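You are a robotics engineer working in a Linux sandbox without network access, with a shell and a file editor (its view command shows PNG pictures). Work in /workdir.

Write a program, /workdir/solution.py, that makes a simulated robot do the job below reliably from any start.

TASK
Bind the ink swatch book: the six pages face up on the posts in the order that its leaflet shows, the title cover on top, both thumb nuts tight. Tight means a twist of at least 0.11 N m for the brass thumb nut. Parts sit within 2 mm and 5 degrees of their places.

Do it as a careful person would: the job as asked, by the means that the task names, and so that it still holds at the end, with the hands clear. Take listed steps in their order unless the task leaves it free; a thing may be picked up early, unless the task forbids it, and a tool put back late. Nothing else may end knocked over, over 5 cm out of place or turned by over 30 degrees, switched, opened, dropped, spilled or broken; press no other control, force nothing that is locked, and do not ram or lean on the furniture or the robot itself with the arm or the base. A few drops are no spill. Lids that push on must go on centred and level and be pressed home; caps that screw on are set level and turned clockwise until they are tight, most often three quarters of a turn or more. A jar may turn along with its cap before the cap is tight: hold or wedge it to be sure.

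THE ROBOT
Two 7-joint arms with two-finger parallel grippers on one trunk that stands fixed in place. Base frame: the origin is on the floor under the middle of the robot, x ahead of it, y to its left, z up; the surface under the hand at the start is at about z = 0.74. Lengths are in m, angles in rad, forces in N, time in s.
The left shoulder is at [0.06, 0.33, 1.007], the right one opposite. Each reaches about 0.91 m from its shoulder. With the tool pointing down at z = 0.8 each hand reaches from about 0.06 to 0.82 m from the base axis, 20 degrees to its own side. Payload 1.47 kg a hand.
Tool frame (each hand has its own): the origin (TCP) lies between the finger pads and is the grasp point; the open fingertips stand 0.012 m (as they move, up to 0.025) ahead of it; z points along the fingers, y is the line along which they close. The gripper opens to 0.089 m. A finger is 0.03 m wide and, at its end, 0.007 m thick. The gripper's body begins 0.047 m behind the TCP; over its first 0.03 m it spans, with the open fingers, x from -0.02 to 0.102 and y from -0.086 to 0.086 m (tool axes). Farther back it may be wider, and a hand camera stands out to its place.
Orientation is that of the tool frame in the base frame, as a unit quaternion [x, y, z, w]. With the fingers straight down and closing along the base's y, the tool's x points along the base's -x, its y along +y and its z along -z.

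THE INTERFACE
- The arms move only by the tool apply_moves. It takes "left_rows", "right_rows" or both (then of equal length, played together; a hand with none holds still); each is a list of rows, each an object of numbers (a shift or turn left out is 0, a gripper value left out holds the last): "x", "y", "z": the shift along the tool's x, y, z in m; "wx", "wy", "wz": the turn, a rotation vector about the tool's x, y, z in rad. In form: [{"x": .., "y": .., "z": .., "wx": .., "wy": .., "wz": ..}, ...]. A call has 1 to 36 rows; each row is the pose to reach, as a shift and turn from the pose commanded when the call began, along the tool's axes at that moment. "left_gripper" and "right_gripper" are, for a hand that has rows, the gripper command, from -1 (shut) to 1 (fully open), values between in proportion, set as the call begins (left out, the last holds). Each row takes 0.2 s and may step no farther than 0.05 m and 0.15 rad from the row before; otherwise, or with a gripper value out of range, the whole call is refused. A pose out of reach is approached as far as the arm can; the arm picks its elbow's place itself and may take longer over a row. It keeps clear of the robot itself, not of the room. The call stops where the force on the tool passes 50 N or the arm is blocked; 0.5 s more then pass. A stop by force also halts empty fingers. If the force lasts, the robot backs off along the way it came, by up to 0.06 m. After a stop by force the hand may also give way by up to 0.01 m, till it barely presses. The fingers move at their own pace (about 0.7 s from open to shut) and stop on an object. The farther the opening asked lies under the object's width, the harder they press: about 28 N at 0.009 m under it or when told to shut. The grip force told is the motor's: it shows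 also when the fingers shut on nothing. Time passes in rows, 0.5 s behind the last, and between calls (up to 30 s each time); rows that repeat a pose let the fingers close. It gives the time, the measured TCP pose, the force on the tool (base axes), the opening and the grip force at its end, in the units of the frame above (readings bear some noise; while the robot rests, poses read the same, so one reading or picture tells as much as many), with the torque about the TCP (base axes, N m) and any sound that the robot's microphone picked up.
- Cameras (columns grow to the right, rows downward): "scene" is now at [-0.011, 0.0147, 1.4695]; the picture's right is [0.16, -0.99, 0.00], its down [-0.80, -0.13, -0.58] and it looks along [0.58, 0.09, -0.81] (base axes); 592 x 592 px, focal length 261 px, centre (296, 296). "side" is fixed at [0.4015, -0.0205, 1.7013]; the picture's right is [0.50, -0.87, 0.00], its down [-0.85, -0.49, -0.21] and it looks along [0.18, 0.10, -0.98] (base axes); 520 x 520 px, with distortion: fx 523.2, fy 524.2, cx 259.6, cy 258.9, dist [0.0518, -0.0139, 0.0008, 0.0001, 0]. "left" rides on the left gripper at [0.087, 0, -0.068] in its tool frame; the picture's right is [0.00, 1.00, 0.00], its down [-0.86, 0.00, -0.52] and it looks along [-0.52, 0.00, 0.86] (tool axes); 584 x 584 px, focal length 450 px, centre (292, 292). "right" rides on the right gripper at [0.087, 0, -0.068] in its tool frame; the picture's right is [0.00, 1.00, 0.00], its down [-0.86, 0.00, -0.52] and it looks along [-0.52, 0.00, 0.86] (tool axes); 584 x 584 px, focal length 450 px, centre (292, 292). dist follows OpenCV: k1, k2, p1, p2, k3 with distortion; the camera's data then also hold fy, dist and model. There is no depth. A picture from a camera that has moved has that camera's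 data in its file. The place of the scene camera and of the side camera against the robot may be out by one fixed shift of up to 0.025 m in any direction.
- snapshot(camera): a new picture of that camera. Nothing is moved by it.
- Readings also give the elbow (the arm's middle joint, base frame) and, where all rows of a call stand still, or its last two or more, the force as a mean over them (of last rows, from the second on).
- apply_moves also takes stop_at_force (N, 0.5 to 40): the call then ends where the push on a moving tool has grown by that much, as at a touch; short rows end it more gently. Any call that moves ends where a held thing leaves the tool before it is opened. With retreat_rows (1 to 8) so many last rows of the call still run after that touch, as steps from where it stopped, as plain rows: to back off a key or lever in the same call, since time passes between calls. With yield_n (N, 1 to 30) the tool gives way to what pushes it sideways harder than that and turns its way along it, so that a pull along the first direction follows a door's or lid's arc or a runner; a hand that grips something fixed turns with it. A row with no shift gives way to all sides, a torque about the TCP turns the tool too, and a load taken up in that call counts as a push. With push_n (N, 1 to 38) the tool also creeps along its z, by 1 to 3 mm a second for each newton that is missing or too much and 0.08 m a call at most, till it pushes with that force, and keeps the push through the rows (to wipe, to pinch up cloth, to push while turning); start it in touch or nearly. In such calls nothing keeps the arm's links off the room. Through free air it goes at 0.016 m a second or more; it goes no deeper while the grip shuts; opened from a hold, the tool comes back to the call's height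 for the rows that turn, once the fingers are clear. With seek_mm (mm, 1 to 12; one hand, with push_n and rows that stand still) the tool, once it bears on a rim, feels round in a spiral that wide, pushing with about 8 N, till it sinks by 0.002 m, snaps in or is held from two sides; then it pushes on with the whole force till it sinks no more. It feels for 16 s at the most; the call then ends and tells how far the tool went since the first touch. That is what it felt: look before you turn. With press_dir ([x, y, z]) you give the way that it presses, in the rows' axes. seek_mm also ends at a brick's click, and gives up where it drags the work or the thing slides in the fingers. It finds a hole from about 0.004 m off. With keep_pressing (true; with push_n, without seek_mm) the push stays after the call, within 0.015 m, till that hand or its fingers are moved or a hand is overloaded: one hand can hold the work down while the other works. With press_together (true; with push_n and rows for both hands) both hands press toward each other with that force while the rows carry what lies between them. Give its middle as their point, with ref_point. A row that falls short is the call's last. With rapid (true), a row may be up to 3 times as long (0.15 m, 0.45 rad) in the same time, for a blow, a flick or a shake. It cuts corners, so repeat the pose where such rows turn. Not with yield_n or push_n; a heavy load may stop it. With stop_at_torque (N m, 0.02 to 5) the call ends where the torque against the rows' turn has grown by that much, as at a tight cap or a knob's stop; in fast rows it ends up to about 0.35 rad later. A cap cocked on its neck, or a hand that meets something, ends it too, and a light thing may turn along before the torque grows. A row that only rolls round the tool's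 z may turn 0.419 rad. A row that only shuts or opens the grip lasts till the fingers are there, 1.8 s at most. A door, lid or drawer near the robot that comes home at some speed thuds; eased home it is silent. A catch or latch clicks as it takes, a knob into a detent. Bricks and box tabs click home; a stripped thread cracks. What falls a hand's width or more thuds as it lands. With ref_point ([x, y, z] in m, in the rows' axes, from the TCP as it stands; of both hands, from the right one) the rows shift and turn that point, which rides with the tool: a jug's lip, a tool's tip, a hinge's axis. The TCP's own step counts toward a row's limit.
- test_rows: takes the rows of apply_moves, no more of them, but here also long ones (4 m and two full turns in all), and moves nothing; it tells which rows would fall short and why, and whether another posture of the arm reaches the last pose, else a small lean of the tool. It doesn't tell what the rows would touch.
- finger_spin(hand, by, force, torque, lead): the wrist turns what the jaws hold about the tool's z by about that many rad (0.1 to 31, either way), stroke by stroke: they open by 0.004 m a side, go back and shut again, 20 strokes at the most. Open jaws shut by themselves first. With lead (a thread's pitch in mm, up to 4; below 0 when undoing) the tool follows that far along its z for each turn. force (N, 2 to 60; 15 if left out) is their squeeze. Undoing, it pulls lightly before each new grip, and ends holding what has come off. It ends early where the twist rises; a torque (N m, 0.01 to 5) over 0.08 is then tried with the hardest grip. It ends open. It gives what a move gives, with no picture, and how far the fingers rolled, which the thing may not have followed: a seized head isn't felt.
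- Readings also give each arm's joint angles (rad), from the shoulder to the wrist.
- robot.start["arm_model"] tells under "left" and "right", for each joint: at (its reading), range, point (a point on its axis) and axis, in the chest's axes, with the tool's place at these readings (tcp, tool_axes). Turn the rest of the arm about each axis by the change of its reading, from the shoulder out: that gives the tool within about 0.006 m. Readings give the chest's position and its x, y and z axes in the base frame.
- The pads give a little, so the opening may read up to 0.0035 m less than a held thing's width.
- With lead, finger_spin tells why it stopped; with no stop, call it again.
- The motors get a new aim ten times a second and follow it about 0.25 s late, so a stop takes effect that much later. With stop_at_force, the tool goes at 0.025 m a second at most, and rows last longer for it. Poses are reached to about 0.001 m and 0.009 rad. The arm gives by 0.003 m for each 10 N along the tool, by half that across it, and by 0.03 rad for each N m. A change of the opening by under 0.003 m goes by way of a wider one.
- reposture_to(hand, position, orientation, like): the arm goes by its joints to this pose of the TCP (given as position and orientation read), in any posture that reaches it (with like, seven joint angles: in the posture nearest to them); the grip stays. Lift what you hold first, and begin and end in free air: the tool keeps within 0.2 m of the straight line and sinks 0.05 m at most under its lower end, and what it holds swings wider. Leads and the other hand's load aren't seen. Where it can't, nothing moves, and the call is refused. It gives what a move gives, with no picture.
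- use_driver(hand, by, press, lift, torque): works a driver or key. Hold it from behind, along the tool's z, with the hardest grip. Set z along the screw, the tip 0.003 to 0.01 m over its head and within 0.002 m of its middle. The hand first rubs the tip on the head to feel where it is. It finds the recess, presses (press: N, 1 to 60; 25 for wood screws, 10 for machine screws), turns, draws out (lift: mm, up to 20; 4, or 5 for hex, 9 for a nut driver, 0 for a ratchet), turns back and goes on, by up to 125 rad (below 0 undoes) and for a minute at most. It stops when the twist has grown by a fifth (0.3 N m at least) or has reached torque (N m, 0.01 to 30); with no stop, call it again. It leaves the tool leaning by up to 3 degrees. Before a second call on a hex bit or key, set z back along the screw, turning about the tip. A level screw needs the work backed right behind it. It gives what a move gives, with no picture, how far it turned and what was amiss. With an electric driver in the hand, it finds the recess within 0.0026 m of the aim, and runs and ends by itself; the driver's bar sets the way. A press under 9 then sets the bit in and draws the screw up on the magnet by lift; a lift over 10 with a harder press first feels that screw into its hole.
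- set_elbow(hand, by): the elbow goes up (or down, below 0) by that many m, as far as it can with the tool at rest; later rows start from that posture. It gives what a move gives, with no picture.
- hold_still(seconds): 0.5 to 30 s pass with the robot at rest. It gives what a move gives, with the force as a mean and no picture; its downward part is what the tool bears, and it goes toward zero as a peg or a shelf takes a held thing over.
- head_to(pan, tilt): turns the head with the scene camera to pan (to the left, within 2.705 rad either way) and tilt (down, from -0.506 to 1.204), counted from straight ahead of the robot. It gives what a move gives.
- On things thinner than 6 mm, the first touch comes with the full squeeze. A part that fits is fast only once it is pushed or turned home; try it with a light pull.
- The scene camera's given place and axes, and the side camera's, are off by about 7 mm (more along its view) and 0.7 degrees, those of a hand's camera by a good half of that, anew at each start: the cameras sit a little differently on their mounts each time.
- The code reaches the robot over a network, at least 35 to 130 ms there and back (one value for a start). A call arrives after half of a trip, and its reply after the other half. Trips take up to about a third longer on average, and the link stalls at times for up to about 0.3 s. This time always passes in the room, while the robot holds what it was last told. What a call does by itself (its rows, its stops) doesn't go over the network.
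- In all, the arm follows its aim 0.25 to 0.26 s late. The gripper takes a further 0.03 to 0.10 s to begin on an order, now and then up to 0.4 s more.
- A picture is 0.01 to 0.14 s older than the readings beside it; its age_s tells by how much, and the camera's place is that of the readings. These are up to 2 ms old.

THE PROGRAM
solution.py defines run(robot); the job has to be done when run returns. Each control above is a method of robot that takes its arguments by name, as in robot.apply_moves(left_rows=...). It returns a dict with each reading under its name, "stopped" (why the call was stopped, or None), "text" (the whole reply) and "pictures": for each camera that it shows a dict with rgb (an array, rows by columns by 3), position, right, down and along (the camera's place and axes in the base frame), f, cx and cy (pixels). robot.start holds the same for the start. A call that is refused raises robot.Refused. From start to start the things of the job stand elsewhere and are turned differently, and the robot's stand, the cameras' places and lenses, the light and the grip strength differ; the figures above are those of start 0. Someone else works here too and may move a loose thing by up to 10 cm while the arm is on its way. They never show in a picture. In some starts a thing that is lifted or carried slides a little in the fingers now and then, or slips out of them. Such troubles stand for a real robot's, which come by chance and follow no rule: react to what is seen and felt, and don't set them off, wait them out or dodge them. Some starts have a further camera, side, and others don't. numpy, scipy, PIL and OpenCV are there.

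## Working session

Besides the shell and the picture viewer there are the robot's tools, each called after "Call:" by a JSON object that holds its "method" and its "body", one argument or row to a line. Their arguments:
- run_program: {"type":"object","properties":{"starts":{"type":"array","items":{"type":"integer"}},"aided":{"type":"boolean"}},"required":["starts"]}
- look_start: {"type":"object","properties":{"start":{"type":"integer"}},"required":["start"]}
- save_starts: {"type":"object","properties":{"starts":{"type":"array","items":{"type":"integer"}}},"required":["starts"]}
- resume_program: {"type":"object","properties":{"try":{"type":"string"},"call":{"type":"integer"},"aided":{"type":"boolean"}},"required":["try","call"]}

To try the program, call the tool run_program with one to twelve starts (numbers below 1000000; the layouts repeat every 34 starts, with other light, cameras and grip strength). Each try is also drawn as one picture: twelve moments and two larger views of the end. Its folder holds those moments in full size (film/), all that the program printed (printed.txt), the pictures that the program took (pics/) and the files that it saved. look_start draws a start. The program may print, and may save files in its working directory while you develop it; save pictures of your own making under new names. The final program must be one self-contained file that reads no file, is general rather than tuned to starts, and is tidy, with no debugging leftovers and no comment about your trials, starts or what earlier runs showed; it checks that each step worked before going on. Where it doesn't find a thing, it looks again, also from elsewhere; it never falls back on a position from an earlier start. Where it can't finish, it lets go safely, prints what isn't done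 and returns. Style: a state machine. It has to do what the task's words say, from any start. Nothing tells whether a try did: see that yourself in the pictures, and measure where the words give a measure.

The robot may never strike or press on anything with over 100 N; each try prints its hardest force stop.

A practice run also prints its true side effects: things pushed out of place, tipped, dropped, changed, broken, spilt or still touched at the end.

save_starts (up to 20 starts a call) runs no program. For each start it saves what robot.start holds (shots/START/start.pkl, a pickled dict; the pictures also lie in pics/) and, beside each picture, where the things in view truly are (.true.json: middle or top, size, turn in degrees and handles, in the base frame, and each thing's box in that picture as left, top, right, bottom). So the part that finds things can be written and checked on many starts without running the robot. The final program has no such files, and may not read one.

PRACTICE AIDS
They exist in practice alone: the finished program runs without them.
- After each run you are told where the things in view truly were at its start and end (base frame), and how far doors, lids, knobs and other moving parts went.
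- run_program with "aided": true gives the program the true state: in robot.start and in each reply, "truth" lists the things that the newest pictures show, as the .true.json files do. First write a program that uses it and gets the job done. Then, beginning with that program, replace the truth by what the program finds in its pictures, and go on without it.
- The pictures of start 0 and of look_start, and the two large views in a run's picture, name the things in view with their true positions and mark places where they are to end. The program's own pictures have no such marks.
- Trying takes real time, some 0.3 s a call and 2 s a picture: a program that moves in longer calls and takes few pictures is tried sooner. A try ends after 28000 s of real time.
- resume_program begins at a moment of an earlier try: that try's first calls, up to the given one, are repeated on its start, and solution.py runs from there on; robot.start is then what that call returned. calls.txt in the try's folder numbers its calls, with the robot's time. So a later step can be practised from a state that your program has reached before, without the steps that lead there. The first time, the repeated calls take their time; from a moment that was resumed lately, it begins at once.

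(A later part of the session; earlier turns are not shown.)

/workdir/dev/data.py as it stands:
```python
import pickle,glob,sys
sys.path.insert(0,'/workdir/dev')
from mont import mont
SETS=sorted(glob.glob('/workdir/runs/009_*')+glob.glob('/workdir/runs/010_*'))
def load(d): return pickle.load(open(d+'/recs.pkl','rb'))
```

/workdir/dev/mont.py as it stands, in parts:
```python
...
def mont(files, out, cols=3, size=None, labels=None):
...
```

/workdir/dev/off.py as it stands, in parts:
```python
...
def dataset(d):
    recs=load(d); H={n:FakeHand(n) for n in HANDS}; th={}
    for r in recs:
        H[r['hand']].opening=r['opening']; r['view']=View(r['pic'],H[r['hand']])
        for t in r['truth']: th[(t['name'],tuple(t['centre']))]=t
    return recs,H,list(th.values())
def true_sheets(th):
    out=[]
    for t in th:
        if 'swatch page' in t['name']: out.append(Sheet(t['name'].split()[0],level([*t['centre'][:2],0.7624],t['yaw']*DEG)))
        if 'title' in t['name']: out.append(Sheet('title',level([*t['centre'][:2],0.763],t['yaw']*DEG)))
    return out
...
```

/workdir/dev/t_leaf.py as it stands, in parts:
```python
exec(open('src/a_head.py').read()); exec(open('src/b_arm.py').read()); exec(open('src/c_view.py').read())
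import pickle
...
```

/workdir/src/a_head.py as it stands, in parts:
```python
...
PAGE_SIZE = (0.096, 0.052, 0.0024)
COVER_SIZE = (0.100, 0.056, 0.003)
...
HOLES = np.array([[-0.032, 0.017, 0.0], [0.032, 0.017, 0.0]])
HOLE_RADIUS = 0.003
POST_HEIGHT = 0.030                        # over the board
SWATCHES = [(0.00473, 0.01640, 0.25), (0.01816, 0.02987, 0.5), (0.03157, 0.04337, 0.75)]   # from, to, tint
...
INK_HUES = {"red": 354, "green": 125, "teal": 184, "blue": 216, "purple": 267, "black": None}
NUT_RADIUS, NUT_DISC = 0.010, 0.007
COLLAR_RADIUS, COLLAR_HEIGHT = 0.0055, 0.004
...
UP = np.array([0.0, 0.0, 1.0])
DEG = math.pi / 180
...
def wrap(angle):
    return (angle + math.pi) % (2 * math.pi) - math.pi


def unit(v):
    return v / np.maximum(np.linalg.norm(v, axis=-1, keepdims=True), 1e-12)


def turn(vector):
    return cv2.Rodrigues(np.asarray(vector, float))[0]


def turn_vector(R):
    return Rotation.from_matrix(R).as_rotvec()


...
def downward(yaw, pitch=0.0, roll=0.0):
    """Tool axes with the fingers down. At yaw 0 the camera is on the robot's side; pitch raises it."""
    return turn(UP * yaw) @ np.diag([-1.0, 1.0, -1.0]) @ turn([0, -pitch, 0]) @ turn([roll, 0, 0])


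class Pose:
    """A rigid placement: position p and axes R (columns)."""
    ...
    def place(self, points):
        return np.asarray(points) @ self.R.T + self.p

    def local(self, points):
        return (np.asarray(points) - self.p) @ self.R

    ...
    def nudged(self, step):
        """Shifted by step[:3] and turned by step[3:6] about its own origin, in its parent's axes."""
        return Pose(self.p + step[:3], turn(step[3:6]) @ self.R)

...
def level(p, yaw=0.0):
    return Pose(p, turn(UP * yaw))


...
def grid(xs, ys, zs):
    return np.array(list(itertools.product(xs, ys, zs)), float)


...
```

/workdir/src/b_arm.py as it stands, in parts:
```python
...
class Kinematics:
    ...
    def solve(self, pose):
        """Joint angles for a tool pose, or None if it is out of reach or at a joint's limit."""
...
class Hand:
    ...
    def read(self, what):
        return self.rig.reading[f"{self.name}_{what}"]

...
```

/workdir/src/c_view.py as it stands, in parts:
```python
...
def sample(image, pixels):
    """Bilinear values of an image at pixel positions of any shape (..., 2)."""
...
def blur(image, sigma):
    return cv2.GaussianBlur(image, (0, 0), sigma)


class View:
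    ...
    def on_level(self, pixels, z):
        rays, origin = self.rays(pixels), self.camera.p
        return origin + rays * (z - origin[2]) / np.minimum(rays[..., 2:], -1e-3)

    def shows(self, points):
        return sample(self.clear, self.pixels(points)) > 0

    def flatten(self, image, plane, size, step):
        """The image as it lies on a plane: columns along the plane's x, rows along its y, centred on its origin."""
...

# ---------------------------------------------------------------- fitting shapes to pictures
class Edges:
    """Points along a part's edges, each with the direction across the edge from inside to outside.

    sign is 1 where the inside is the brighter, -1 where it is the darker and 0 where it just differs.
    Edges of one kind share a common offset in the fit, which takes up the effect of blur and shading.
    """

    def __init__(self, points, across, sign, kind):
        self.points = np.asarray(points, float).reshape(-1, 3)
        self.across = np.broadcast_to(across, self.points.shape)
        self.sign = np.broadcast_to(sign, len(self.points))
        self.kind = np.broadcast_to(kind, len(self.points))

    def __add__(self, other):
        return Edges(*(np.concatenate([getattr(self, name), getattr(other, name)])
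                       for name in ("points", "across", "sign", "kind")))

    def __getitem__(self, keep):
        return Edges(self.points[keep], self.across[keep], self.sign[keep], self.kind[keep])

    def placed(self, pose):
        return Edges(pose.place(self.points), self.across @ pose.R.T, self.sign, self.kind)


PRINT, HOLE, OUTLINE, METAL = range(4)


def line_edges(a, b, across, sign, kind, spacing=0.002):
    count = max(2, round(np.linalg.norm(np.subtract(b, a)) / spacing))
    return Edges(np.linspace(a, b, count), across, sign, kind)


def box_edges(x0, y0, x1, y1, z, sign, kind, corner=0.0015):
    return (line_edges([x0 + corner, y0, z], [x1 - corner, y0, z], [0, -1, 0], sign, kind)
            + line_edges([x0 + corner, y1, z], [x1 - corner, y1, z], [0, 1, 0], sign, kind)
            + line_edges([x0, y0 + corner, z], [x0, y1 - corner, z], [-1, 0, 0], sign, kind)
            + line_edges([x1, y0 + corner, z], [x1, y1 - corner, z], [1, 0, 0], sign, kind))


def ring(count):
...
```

View /workdir/dev/m1.png

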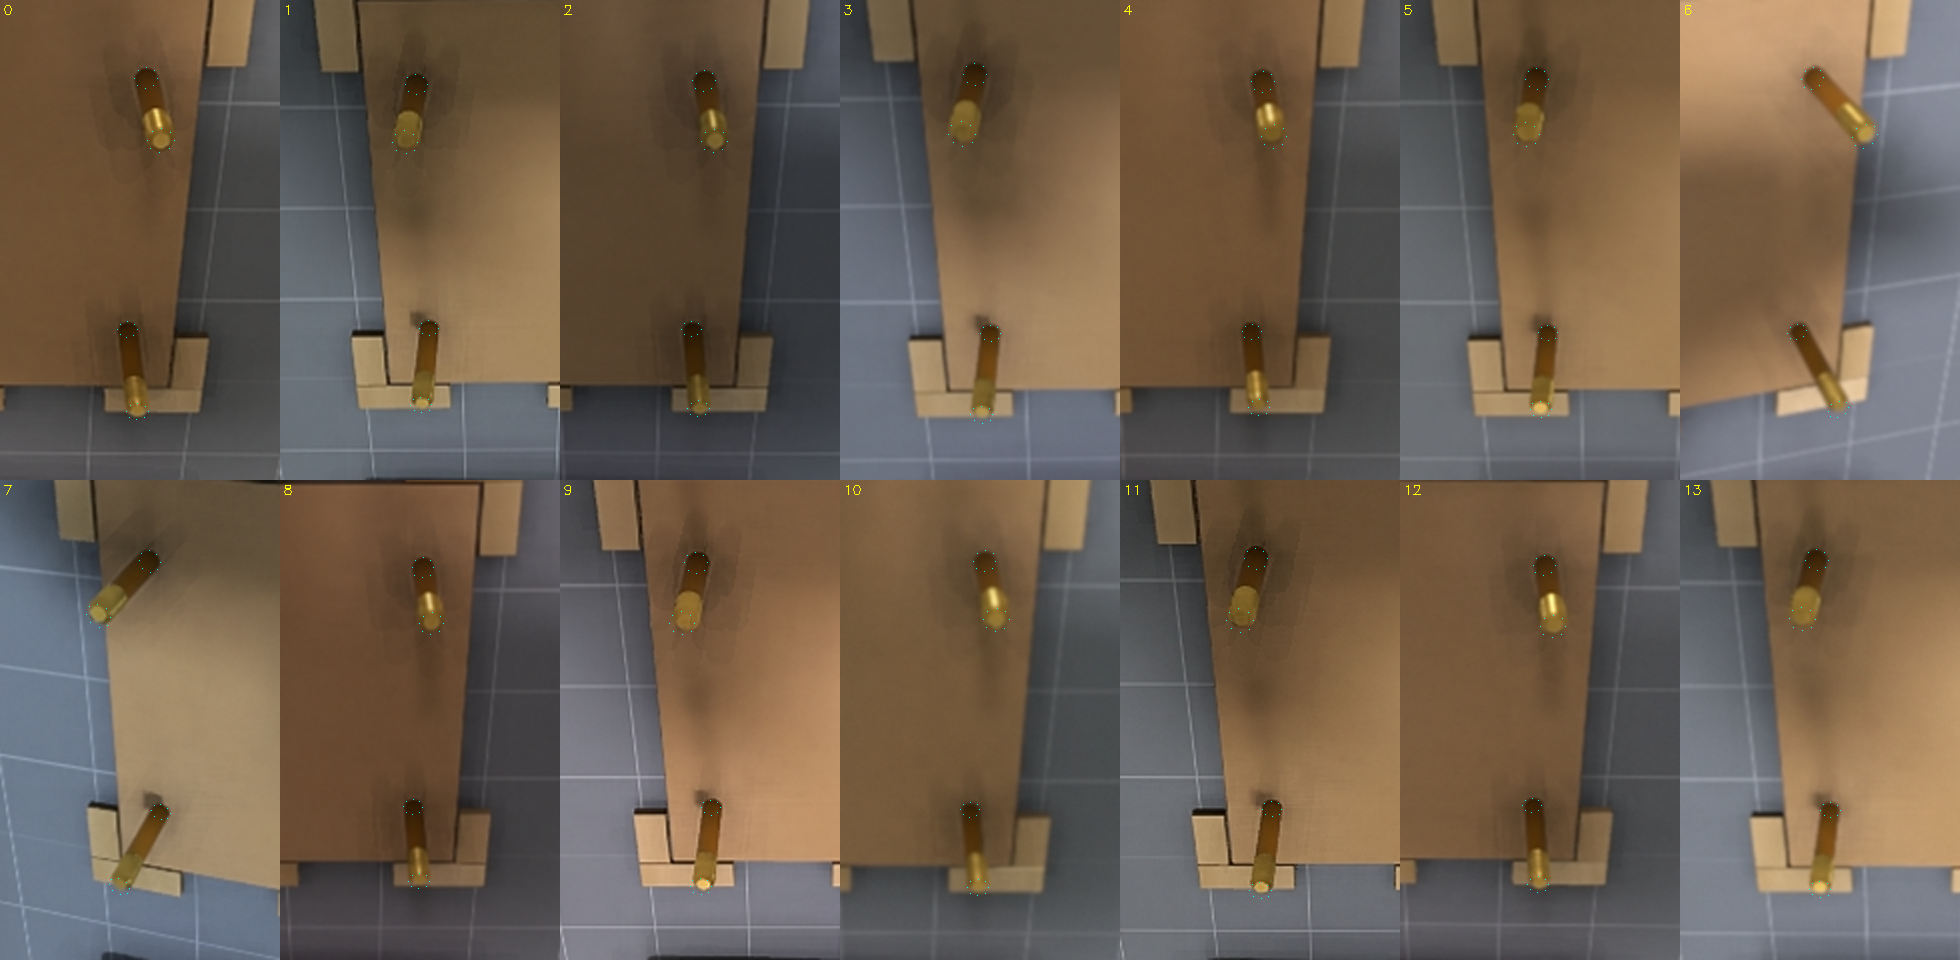

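```bash
cd /workdir; python3 - <<'E'
s=open('src/a_head.py').read()
s=s.replace("At yaw 0 the camera is on the robot's side; pitch raises it.","At yaw 0 the camera is on the robot's side; pitch lowers it.")
open('src/a_head.py','w').write(s)
s=open('src/c_view.py').read()
a=s.index('# ---------------------------------------------------------------- fitting shapes')
s=s[:a]+'''# ---------------------------------------------------------------- fitting shapes to pictures
PRINT, HOLE, OUTLINE, METAL = range(4)


class Edges:
    """Points on a part's edges, each with the directions along the edge and across it from inside to outside.

    sign is 1 where the inside is the brighter, -1 where it is the darker and 0 where it just differs.
    Edges of one kind share an offset in the fit, which takes up the effect of blur and shading.
    """

    def __init__(self, points, along, across, sign, kind):
        self.points = np.asarray(points, float).reshape(-1, 3)
        self.along, self.across = (np.broadcast_to(v, self.points.shape) for v in (along, across))
        self.sign, self.kind = (np.broadcast_to(v, len(self.points)) for v in (sign, kind))

    def fields(self):
        return self.points, self.along, self.across, self.sign, self.kind

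    def __add__(self, other):
        return Edges(*(np.concatenate(pair) for pair in zip(self.fields(), other.fields())))

    def __getitem__(self, keep):
        return Edges(*(field[keep] for field in self.fields()))

    def facing(self, eye):
        return np.sum(self.across * (eye - self.points), axis=1) > 0

    def silhouette(self, eye, thickness):
        """For the top outline of a slab: on the sides that face the eye, the lower edge instead."""
        return Edges(self.points - np.outer(self.facing(eye), UP * thickness), *self.fields()[1:])


def line_edges(a, b, across, sign, kind, spacing=0.002):
    run = np.subtract(b, a)
    return Edges(np.linspace(a, b, max(2, round(np.linalg.norm(run) / spacing))), unit(run), across, sign, kind)


def box_edges(x0, y0, x1, y1, sign, kind, corner=0.0015):
    return (line_edges([x0 + corner, y0, 0], [x1 - corner, y0, 0], [0, -1, 0], sign, kind)
            + line_edges([x0 + corner, y1, 0], [x1 - corner, y1, 0], [0, 1, 0], sign, kind)
            + line_edges([x0, y0 + corner, 0], [x0, y1 - corner, 0], [-1, 0, 0], sign, kind)
            + line_edges([x1, y0 + corner, 0], [x1, y1 - corner, 0], [1, 0, 0], sign, kind))


def ring(count):
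    angles = np.arange(count) * 2 * math.pi / count
    return np.column_stack([np.cos(angles), np.sin(angles), np.zeros(count)])


def ring_edges(centre, radius, count, sign, kind):
    return Edges(np.add(centre, radius * ring(count)), np.cross(UP, ring(count)), ring(count), sign, kind)


def wall_edges(foot, height, radius, eye, kind, spacing):
    """The two sides of an upright cylinder as they are seen from the eye."""
    side = unit(np.cross(UP, eye - foot))
    one, other = (line_edges(foot + s * radius, foot + s * radius + UP * height, s, 0, kind, spacing) for s in (side, -side))
    return one + other


class Part:
    """A thing with a known shape. slack says how far a fit may take it from its anchor (shifts, then turns)."""

    def __init__(self, pose, slack):
        self.pose, self.anchor, self.slack = pose, pose, np.array(slack, float)
        self.support = 0.0                 # the share of its edges in view that the last fit found
        self.seen = 0.0                    # the share of its edges that was in view

    def edges(self, eye):
        """The edges that show from this point; both in the part's own frame."""
        raise NotImplementedError


class Match:
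    """The edges of one part as found in one picture, within reach (pixels) of where they are expected."""

    def __init__(self, part, view, reach):
        self.part, self.view = part, view
        edges = part.edges(part.pose.local(view.camera.p))
        self.total = len(edges.points)
        edges = edges[view.shows(part.pose.place(edges.points))]
        self.points, self.kind = edges.points, edges.kind
        pixels, along, across = (view.pixels(part.pose.place(edges.points + 1e-4 * way)) for way in (0, edges.along, edges.across))
        along = unit(along - pixels)
        self.normal = along[:, ::-1] * [1, -1]
        self.normal *= np.sign(np.sum(self.normal * (across - pixels), axis=1))[:, None]
        steps = np.arange(-reach - 1.5, reach + 1.51, 0.5)
        lines = pixels[:, None] + steps[:, None] * self.normal[:, None]
        profile = sum(sample(view.raw, lines + k * along[:, None]) for k in (-1, 0, 1)) / 3
        fall = (profile[:, :-4] - profile[:, 4:]) / (profile.mean(axis=(1, 2))[:, None, None] + 15)
        response = np.where(edges.sign[:, None] == 0, np.sqrt((fall ** 2).mean(axis=2)), edges.sign[:, None] * fall.mean(axis=2))
        steps = steps[2:-2]
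        peaks = (response[:, 1:-1] >= response[:, :-2]) & (response[:, 1:-1] >= response[:, 2:])
        merit = peaks * np.clip(response[:, 1:-1], 0, None) ** 0.5 * np.exp(-(steps[1:-1] / reach) ** 2)
        best, rows = merit.argmax(axis=1) + 1, np.arange(len(pixels))
        before, top, after = (response[rows, best + k] for k in (-1, 0, 1))
        shift = steps[best] + np.clip(0.25 * (before - after) / np.minimum(before - 2 * top + after, -1e-6), -0.5, 0.5)
        self.found = pixels + shift[:, None] * self.normal
        self.weight = np.clip((top - 0.02) / 0.06, 0, 1) * (merit[rows, best - 1] > 0)

    def linearise(self):
        """Residuals in pixels, and how they change as the part and as the camera's mount is moved."""
        camera, points = self.view.camera, self.part.pose.place(self.points)
        seen = camera.local(points)
        normal = self.normal * self.view.focal / seen[:, 2:]
        gradient = np.column_stack([normal, -np.sum(normal * seen[:, :2], axis=1) / seen[:, 2]])
        by_mount = -np.column_stack([gradient, np.cross(seen, gradient)])
        gradient = gradient @ camera.R.T
        by_part = np.column_stack([gradient, np.cross(points - self.part.pose.p, gradient)])
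        return np.sum(self.normal * (self.view.pixels(points) - self.found), axis=1), by_part, by_mount


def adjust(parts, matches, widths, calibrate=None):
    """Robust least squares on matched edges: moves the parts, and the camera mount of the hand to calibrate."""
    count = 6 * len(parts)
    growth = np.zeros(4)
    stiffness = np.r_[np.concatenate([part.slack for part in parts]), [0.02 if calibrate else 1e-8] * 6, [0.1] * 4] ** -2.0
    for width in widths:
        strayed = [np.r_[part.pose.p - part.anchor.p, turn_vector(part.pose.R @ part.anchor.R.T)] for part in parts]
        H, g = np.diag(stiffness), stiffness * np.r_[np.concatenate(strayed), np.zeros(6), growth]
        for match in matches:
            residual, by_part, by_mount = match.linearise()
            residual = residual + growth[match.kind]
            weight = match.weight / (1 + (residual / width) ** 2) ** 2
            J = np.column_stack([by_part, by_mount, np.eye(4)[match.kind]])
            index = np.r_[6 * parts.index(match.part) + np.arange(6), count + np.arange(10)]
            H[np.ix_(index, index)] += J.T @ (J * weight[:, None])
            g[index] += J.T @ (weight * residual)
        scale = np.diag(H) ** -0.5
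        step = -scale * np.linalg.solve(H * scale * scale[:, None], g * scale)
        for part, own in zip(parts, step[:count].reshape(-1, 6)):
            part.pose = part.pose.nudged(own)
        if calibrate:
            calibrate.mount_error = calibrate.mount_error @ Pose(step[count:count + 3], turn(step[count + 3:count + 6]))
        growth += step[-4:]
    for part in parts:
        own = [match for match in matches if match.part is part]
        hits = sum(np.sum((np.abs(match.linearise()[0] + growth[match.kind]) < 1.0) & (match.weight > 0.3)) for match in own)
        part.support = hits / max(sum(len(match.points) for match in own), 20)
        part.seen = max((len(match.points) / match.total for match in own), default=0.0)


def fit(parts, views, reaches=(8, 5, 3, 2), calibrate=None):
    """Move the parts till their edges lie on those in the pictures."""
    for reach in reaches:
        matches = [Match(part, view, reach) for part in parts for view in views]
        adjust(parts, matches, (reach, 0.5 * reach, 0.3 * reach), calibrate)


def match_pattern(view, image, plane, extent, pattern, step, least, most, turns=range(0, 360, 10)):
    """Places on a plane where the image resembles a pattern of that pixel size: poses of its middle, best first."""
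    size, found = (round(extent / step),) * 2, []
    for angle in turns:
        turned = plane @ level([0, 0, 0], angle * DEG)
        flat = view.flatten(image, turned, size, step)
        score = cv2.matchTemplate(flat, pattern, cv2.TM_CCOEFF_NORMED)
        for row, column in np.argwhere((score > least) & (score >= cv2.dilate(score, np.ones((9, 9), np.uint8)))):
            middle = (np.array([column, row]) + (np.array(pattern.shape[::-1]) - size[0]) / 2) * step
            pose = Pose(turned.place([*middle, 0]), turned.R)
            if flat[row:row + pattern.shape[0], column:column + pattern.shape[1]].std() > 0.04 and view.shows(pose.p):
                found.append((score[row, column], pose))
    best = []
    for _, pose in sorted(found, key=lambda item: -item[0]):
        if all(np.linalg.norm(pose.p - other.p) > 0.015 or pose.R[:, 0] @ other.R[:, 0] < 0.5 for other in best):
            best.append(pose)
    return best[:most]


def paint(bounds, step, boxes):
    """A pattern over bounds (x0, y0, x1, y1) from boxes (x0, y0, x1, y1, value), and the place of its middle."""
    x, y = np.meshgrid(np.arange(bounds[0], bounds[2], step), np.arange(bounds[1], bounds[3], step))
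    pattern = np.zeros(x.shape, np.float32)
    for x0, y0, x1, y1, value in boxes:
        cover = np.clip(np.minimum(x - x0, x1 - x) / step + 0.5, 0, 1) * np.clip(np.minimum(y - y0, y1 - y) / step + 0.5, 0, 1)
        pattern += cover * (value - pattern)
    return blur(pattern, 0.7), np.array([x.mean(), y.mean(), 0.0])
'''
open('src/c_view.py','w').write(s)
E
cat > src/d_sheet.py <<'E'


# ---------------------------------------------------------------- the sheets, the posts and the leaflet
ON_A_LEVEL = (0.02, 0.02, 0.02, 0.003, 0.003, 0.3)
ANYHOW = (0.02, 0.02, 0.02, 0.2, 0.2, 0.3)
PATTERN_STEP = 0.0015


def hue_and_saturation(rgb):
    hsv = cv2.cvtColor(np.asarray(rgb, np.float32).reshape(-1, 1, 3), cv2.COLOR_RGB2HSV).reshape(np.shape(rgb))
    return hsv[..., 0], hsv[..., 1]


def nearest_ink(rgb):
    """For colours under white light: indexes into INKS, and whether a colour is near enough to its ink."""
    hue, saturation = hue_and_saturation(rgb)
    off = np.abs((hue[..., None] - np.array(INK_HUES) + 180) % 360 - 180)
    grey = saturation < 0.33
    return np.where(grey, len(INK_HUES), off.argmin(axis=-1)), grey | (off.min(axis=-1) < 24)


class Sheet(Part):
    """A page or the title cover. Its origin is the middle of its printed face, its holes lie toward +y."""

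    def __init__(self, name, pose, slack=ANYHOW):
        super().__init__(pose, slack)
        self.name = name
        self.size = COVER_SIZE if name == TITLE else PAGE_SIZE
        self.face = ring_edges(HOLES[0], HOLE_RADIUS, 14, -1, HOLE) + ring_edges(HOLES[1], HOLE_RADIUS, 14, -1, HOLE)
        for box in [LABEL] if name == TITLE else SWATCHES:
            self.face += box_edges(*box[:4], 1, PRINT)
        x, y = self.size[0] / 2, self.size[1] / 2
        self.outline = box_edges(-x, -y, x, y, 0, OUTLINE, corner=0.005)

    def edges(self, eye):
        return self.face + self.outline.silhouette(eye, self.size[2])

    def colour(self, view, x0, y0, x1, y1):
        points = self.pose.place(grid(np.linspace(x0, x1, 9)[2:-2], np.linspace(y0, y1, 9)[2:-2], [0]))
        points = points[view.shows(points)]
        return np.median(sample(view.raw, view.pixels(points)), axis=0) if len(points) else None

    def read_name(self, view):
        """What this sheet is by its colour, with the palest swatch as the measure of white; None if that is unclear."""
        if self.name == TITLE:
            return TITLE
        ground, pale = self.colour(view, -0.04, 0.002, 0.04, 0.026), self.colour(view, *SWATCHES[-1][:4])
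        if ground is None or pale is None:
            return None
        tint = SWATCHES[-1][4]
        index, near = nearest_ink(ground / np.maximum((pale - (1 - tint) * ground) / tint, 1))
        return INKS[index] if near else None


def refit_sheet(name, guess, views, slack=ANYHOW):
    """The sheet as the pictures show it near a guessed pose, or None."""
    best = None
    starts = [np.zeros(6)] + [sign * step for step in np.diag([0.005, 0.005, 0.005, 0.25, 0.2, 0.1]) for sign in (1, -1)]
    for start in starts:
        sheet = Sheet(name, guess, slack)
        sheet.pose = guess @ Pose(start[:3], turn(start[3:]))
        span = 0.004 * views[0].focal[0] / np.linalg.norm(guess.p - views[0].camera.p)
        fit([sheet], views, (max(span, 4), max(0.6 * span, 3), max(0.35 * span, 2), 2, 2))
        if best is None or sheet.support > best.support:
            best = sheet
        if best.support > 0.8 or (best.support < 0.25 and start is starts[2]):
            break
    return best if best.support > 0.6 and best.seen > 0.55 else None


def find_sheets(view, plane, extent, title=True, pages=True):
    """The sheets that a picture shows on or near a level plane, by name."""
    image = blur(np.log(view.raw.min(axis=2) + 20), 0.0006 * view.focal[0] / np.linalg.norm(plane.p - view.camera.p))
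    kinds = [(INKS[0], 8, paint((0.0, -0.024, 0.047, 0.011), PATTERN_STEP, SWATCHES))] * pages
    kinds += [(TITLE, 4, paint((-0.046, -0.026, 0.046, 0.012), PATTERN_STEP, [(*LABEL, 1.0)]))] * title
    sheets = {}
    for kind, most, (pattern, middle) in kinds:
        for pose in match_pattern(view, image, plane, extent, pattern, PATTERN_STEP, 0.6, most):
            sheet = refit_sheet(kind, pose @ Pose(-middle), [view])
            name = sheet and sheet.read_name(view)
            if name and (name not in sheets or sheet.support > sheets[name].support):
                sheet.name, sheets[name] = name, sheet
    return sheets


class PostCover(Part):
    """The back cover in its nest, with a stack of some height on it. Its frame is like a sheet's."""

    def __init__(self, pose, slack, stack=0.0):
        super().__init__(pose, slack)
        self.stack = stack
        x, y = COVER_SIZE[0] / 2, COVER_SIZE[1] / 2
        self.outline = box_edges(-x, -y, x, y, 0, OUTLINE, corner=NEST_ARM - NEST_WALL + 0.002)

    def edges(self, eye):
        edges = self.outline.silhouette(eye, COVER_SIZE[2])
        if self.stack:
            edges = edges[edges.facing(eye)]
        for hole in HOLES:
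            foot = hole + UP * self.stack
            tip = ring_edges(hole + UP * POST_HEIGHT, POST_TIP_RADIUS, 12, 0, METAL)
            edges += wall_edges(foot + UP * 0.001, POST_HEIGHT - self.stack - 0.003, POST_RADIUS, eye, METAL, 0.0012)
            edges += tip[~tip.facing(eye)]
            if not self.stack:
                base = ring_edges(foot, POST_RADIUS, 12, -1, METAL)
                edges += base[base.facing(eye)]
        return edges


def find_cover(view, plane, extent):
    """The back cover with its posts as a picture shows it, or None."""
    x, y = COVER_SIZE[0] / 2, COVER_SIZE[1] / 2
    boxes = [(-x, -y, x, y, 1.0)]
    for sx, sy in itertools.product((-1, 1), repeat=2):
        xs, ys = (sorted(s * (v + NEST_WALL - np.array([0, NEST_ARM]))) for s, v in ((sx, x), (sy, y)))
        boxes.append((xs[0], ys[0], xs[1], ys[1], 1.0))
    pattern, middle = paint((-0.068, -0.05, 0.068, 0.05), 0.002, boxes)
    warmth = blur(np.log((view.raw[..., 0] + 10) / (view.raw[..., 2] + 10)), 1.0)
    covers = [PostCover(pose @ Pose(-middle), (0.02, 0.02, 0.001, 0.001, 0.001, 0.3))
              for pose in match_pattern(view, warmth, plane, extent, pattern, 0.002, 0.7, 4)]
    for cover in covers:
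        fit([cover], [view], (5, 3, 2, 2))
    return max((cover for cover in covers if cover.support > 0.6 and cover.seen > 0.9), key=lambda c: c.support, default=None)


def read_leaflet(view, plane):
    """The inks in the order of the leaflet's steps, or None. Each step shows its new page as a patch of full colour."""
    size, step = (760, 280), 0.001
    flat, clear = view.flatten(view.raw, plane, size, step), view.flatten(view.clear, plane, size, step) > 0
    brightness = flat.min(axis=2)
    if clear.mean() < 0.3:
        return None
    flat /= np.median(flat[clear & (brightness > np.percentile(brightness[clear], 85))], axis=0)
    index, near = nearest_ink(flat)
    full = clear & near & np.where(index == len(INK_HUES), flat.max(axis=2) < 0.42, flat.min(axis=2) < 0.42)
    patches = []
    for k in range(len(INKS)):
        mask = cv2.morphologyEx((full & (index == k)).astype(np.uint8), cv2.MORPH_CLOSE, np.ones((3, 3), np.uint8))
        share = blur(cv2.erode(mask, np.ones((7, 7), np.uint8)).astype(np.float32), 9)
        patches.append((share.max(), *np.unravel_index(share.argmax(), share.shape)))
    strength, up, right = np.array(patches).T
    if strength.min() < max(0.2, 0.55 * np.median(strength)):
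        return None
    downward_order = np.argsort(-up)
    row = np.empty(len(INKS))
    row[downward_order] = np.r_[0, np.cumsum(-np.diff(up[downward_order]) * step > 0.035)]
    return [INKS[k] for k in np.lexsort((right, row))]
E
python3 - <<'E'
s=open('/workdir/src/a_head.py').read()
a=s.index('POST_HEIGHT'); b=s.index('NUT_RADIUS')
s=s[:a]+'''POST_HEIGHT, POST_RADIUS, POST_TIP_RADIUS = 0.027, 0.00235, 0.0017
NEST_WALL, NEST_ARM = 0.0086, 0.024        # the corner blocks round the back cover
SWATCHES = [(0.00473, -0.02006, 0.01640, 0.00269, 0.25),                  # x0, y0, x1, y1, share of white
            (0.01816, -0.02006, 0.02987, 0.00269, 0.50),
            (0.03157, -0.02006, 0.04337, 0.00269, 0.75)]
LABEL = (-0.0337, -0.021, 0.0337, 0.004)
INKS = ("red", "green", "teal", "blue", "purple", "black")
INK_HUES = (354, 125, 184, 216, 267)       # degrees; black has none
TITLE = "title"
'''+s[b:]
open('/workdir/src/a_head.py','w').write(s)
s=open('/workdir/dev/off.py').read()
s=s.replace('m.local','m.points')
open('/workdir/dev/off.py','w').write(s)
E
cd dev; cat > t_find.py <<'E'
from off import *
for d in SETS:
    recs,H,th=dataset(d); T={s.name:s for s in true_sheets(th)}
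    C=np.array([t for t in th if 'board' in t['name']][0]['centre'])-[0.035,0,0]
    for r in recs:
        v=r['view']; t=time.time()
        if r['tag']=='over':
            pl=level(v.on_level(v.centre,0.762)); S=find_sheets(v,pl,0.75); t1=time.time()-t
            c=find_cover(v,level(v.on_level(v.centre,0.755)),0.75)
            print(d[-2:],r['hand'][0],' '.join(f"{n}:{s.support:.2f}/{np.linalg.norm(s.pose.p-T[n].pose.p)*1e3:.0f}/{wrap(s.pose.yaw-T[n].pose.yaw)/DEG:.0f}/{s.pose.tilt/DEG:.0f}" for n,s in S.items()),'| cover',c and (round(c.support,2),(c.pose.p-C)[:2]*1e3,round(c.pose.yaw/DEG)),'%.1f %.1f'%(t1,time.time()-t))
        if r['tag']=='leaflet':
            lean=20*DEG; R=np.column_stack([[0,-1,0],[math.sin(lean),0,math.cos(lean)],[-math.cos(lean),0,math.sin(lean)]])
            print('   ',read_leaflet(v,Pose([C[0]+0.31,C[1],0.89],R)))
E
python3 t_find.py
```

```text
Traceback (most recent call last):
  File "/workdir/dev/t_find.py", line 8, in <module>
    pl=level(v.on_level(v.centre,0.762)); S=find_sheets(v,pl,0.75); t1=time.time()-t
                                            ~~~~~~~~~~~^^^^^^^^^^^
  File "/workdir/src/d_sheet.py", line 78, in find_sheets
    for pose in match_pattern(view, image, plane, extent, pattern, PATTERN_STEP, 0.6, most):
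                ~~~~~~~~~~~~~^^^^^^^^^^^^^^^^^^^^^^^^^^^^^^^^^^^^^^^^^^^^^^^^^^^^^^^^^^^^^^
  File "/workdir/src/c_view.py", line 237, in match_pattern
    if flat[row:row + pattern.shape[0], column:column + pattern.shape[1]].std() > 0.04 and view.shows(pose.p):
                                                                                           ~~~~~~~~~~^^^^^^^^
  File "/workdir/src/c_view.py", line 66, in shows
    return sample(self.clear, self.pixels(points)) > 0
           ~~~~~~^^^^^^^^^^^^^^^^^^^^^^^^^^^^^^^^^
  File "/workdir/src/c_view.py", line 10, in sample
    return values.reshape(-1, *image.shape[2:])[:count].reshape(*np.shape(pixels)[:-1], *image.shape[2:])
           ~~~~~~~~~~~~~~~~~~~~~~~~~~~~~~~~~~~~~~~~~~~~~~~~~~~~^^^^^^^^^^^^^^^^^^^^^^^^^^^^^^^^^^^^^^^^^^
TypeError: reshape() takes exactly 1 argument (0 given)
```

```bash
cd /workdir; sed -i 's/\[:count\].reshape(\*np.shape(pixels)\[:-1\], \*image.shape\[2:\])/[:count].reshape(np.shape(pixels)[:-1] + image.shape[2:])/' src/c_view.py; cd dev; python3 t_find.py
```

```text
12 l teal:1.00/6/-0/1 purple:1.00/6/-0/2 green:1.00/5/-0/1 title:0.99/6/-0/0 | cover (np.float64(0.62), array([109.8 ,  71.49]), -93) 1.5 1.7
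12 r red:1.00/7/0/1 blue:1.00/7/0/2 black:0.95/6/0/5 | cover (np.float64(0.9), array([-3.66,  0.56]), -90) 1.3 1.5
    None
18 l teal:1.00/2/-0/1 red:0.99/2/-0/2 purple:1.00/2/-0/2 green:1.00/2/-0/0 title:0.99/2/-0/1 | cover (np.float64(0.92), array([-0.52,  0.77]), -90) 1.2 1.4
18 r blue:1.00/7/0/2 red:1.00/7/0/1 black:1.00/6/0/2 | cover None 1.1 1.3
    ['black', 'purple', 'blue', 'teal', 'green', 'red']
37 l purple:1.00/3/0/1 green:1.00/3/-0/2 teal:1.00/3/-0/1 title:1.00/7/-0/0 | cover (np.float64(0.87), array([-0.37,  2.84]), -90) 1.1 1.3
37 r blue:1.00/6/0/1 black:0.88/5/0/3 red:1.00/5/0/1 | cover (np.float64(0.96), array([ 3.97, -1.11]), -90) 1.2 1.4
    ['black', 'purple', 'blue', 'teal', 'green', 'red']
41 l purple:0.99/5/0/2 green:1.00/9/-0/1 teal:0.99/9/0/0 title:0.99/6/-0/1 | cover (np.float64(0.9), array([ 0.97, -5.58]), -90) 1.0 1.2
41 r black:0.99/6/-0/1 blue:1.00/5/-0/1 red:1.00/6/-0/1 | cover (np.float64(0.97), array([-2.79,  5.22]), -90) 1.0 1.2
    ['black', 'purple', 'blue', 'teal', 'green', 'red']
44 l teal:1.00/9/-1/1 red:0.99/8/-0/2 purple:1.00/9/-0/2 green:1.00/9/-0/1 title:0.99/10/-0/1 | cover (np.float64(0.92), array([0.37, 5.61]), -90) 1.2 1.4
44 r black:1.00/2/-0/3 blue:1.00/3/0/1 red:1.00/3/0/2 | cover (np.float64(0.67), array([  -8.48, -116.63]), -1) 1.0 1.2
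    ['black', 'purple', 'blue', 'teal', 'green', 'red']
48 l purple:1.00/6/-0/2 teal:0.93/6/-0/0 red:0.89/6/-0/2 green:0.95/5/-0/1 title:1.00/5/-0/2 | cover (np.float64(0.93), array([4.05, 3.  ]), -90) 0.8 1.0
48 r black:1.00/4/-0/3 blue:1.00/3/-0/1 red:1.00/4/-0/1 | cover None 1.2 1.4
    ['black', 'purple', 'blue', 'teal', 'green', 'red']
49 l teal:1.00/6/0/1 purple:1.00/7/-0/1 green:1.00/7/0/0 title:1.00/7/0/0 | cover (np.float64(0.91), array([-5.18,  0.8 ]), -90) 1.3 1.4
49 r black:0.89/2/-0/1 red:1.00/4/-0/1 blue:1.00/3/-0/1 | cover (np.float64(0.95), array([-0.2 ,  2.56]), -90) 1.2 1.3
    ['black', 'purple', 'blue', 'teal', 'green', 'red']
55 l red:1.00/9/-0/3 purple:1.00/9/-0/2 teal:1.00/11/-0/1 green:1.00/10/-0/0 title:0.99/9/-0/1 | cover (np.float64(0.91), array([ 5.69, -3.65]), -90) 1.0 1.2
55 r blue:1.00/8/-0/1 red:1.00/6/-0/1 black:1.00/7/-0/2 | cover None 0.8 0.9
    ['black', 'purple', 'blue', 'teal', 'green', 'red']
57 l purple:1.00/4/0/1 teal:1.00/5/-0/1 red:1.00/4/0/2 green:1.00/4/0/1 title:0.98/3/-0/1 | cover (np.float64(0.94), array([-1.36,  0.26]), -90) 1.3 1.5
57 r blue:1.00/5/0/2 red:1.00/5/-0/1 black:1.00/7/-0/2 | cover None 1.0 1.1
    ['black', 'purple', 'blue', 'teal', 'green', 'red']
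60 l purple:1.00/3/0/1 green:1.00/3/0/0 teal:1.00/3/0/1 title:1.00/4/0/1 | cover (np.float64(0.91), array([1.18, 3.02]), -90) 1.4 1.5
60 r black:0.95/7/-0/1 red:1.00/6/-0/1 blue:1.00/7/-0/1 | cover (np.float64(0.91), array([ 1.19, -6.18]), -90) 1.2 1.3
    ['black', 'purple', 'blue', 'teal', 'green', 'red']
62 l purple:1.00/5/0/2 teal:1.00/2/0/2 green:1.00/4/0/0 title:1.00/6/0/1 | cover (np.float64(0.95), array([3.08, 2.4 ]), -89) 1.2 1.4
62 r red:1.00/4/0/0 blue:1.00/3/0/1 black:0.95/4/0/3 | cover (np.float64(0.91), array([-3.68,  1.84]), -89) 1.3 1.4
    ['black', 'purple', 'blue', 'teal', 'green', 'red']
63 l teal:1.00/10/-0/1 green:1.00/9/-0/2 red:0.99/9/0/2 purple:1.00/9/-0/1 title:0.99/10/-0/1 | cover (np.float64(0.97), array([4.94, 3.55]), -90) 1.1 1.2
63 r red:1.00/6/-0/1 blue:1.00/6/0/1 black:1.00/6/-0/3 | cover (np.float64(0.69), array([  -5.9 , -115.64]), -3) 0.8 1.0
    ['black', 'purple', 'blue', 'teal', 'green', 'red']
64 l teal:1.00/5/-0/1 purple:1.00/6/0/3 red:0.98/5/-0/2 green:1.00/6/0/1 title:1.00/7/-0/1 | cover (np.float64(0.95), array([-0.19,  1.27]), -90) 1.0 1.2
64 r red:1.00/5/0/1 black:1.00/5/0/3 blue:1.00/3/0/2 | cover (np.float64(0.69), array([ -13.41, -115.64]), -2) 0.9 1.0
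    ['black', 'purple', 'blue', 'teal', 'green', 'red']
65 l teal:1.00/4/-0/1 purple:1.00/4/-0/1 red:0.98/3/-0/2 green:1.00/3/-0/1 title:0.99/1/-0/0 | cover (np.float64(0.95), array([-1.77,  0.68]), -90) 1.2 1.4
65 r blue:1.00/3/-0/0 red:0.98/4/-0/1 black:1.00/4/-0/2 | cover None 1.1 1.3
    ['black', 'purple', 'blue', 'teal', 'green', 'red']
```

```bash
cd /workdir; sed -i 's/cover.support > 0.6 and cover.seen > 0.9/cover.support > 0.78 and cover.seen > 0.9/' src/d_sheet.py; cd dev; python3 - <<'E'
from off import *
def brass(raw):
    L=np.log(raw+8); return 1.6*L[...,1]-0.6*L[...,0]-L[...,2]
ims=[];ov=[]
for d in SETS:
    recs,H,th=dataset(d)
    for i,r in enumerate(recs):
        b=brass(r['view'].raw); im=cv2.applyColorMap(np.clip((b+0.2)*170,0,255).astype(np.uint8),cv2.COLORMAP_TURBO)
        if r['tag'].startswith('nut'): ims.append(im[232:362,227:357])
        if r['tag']=='over' and r['hand']=='right': ov.append(im[:480])
mont(ims,'m1.png',13); mont(ov,'m2.png',5,380)
E
```

```text
(no output)
```

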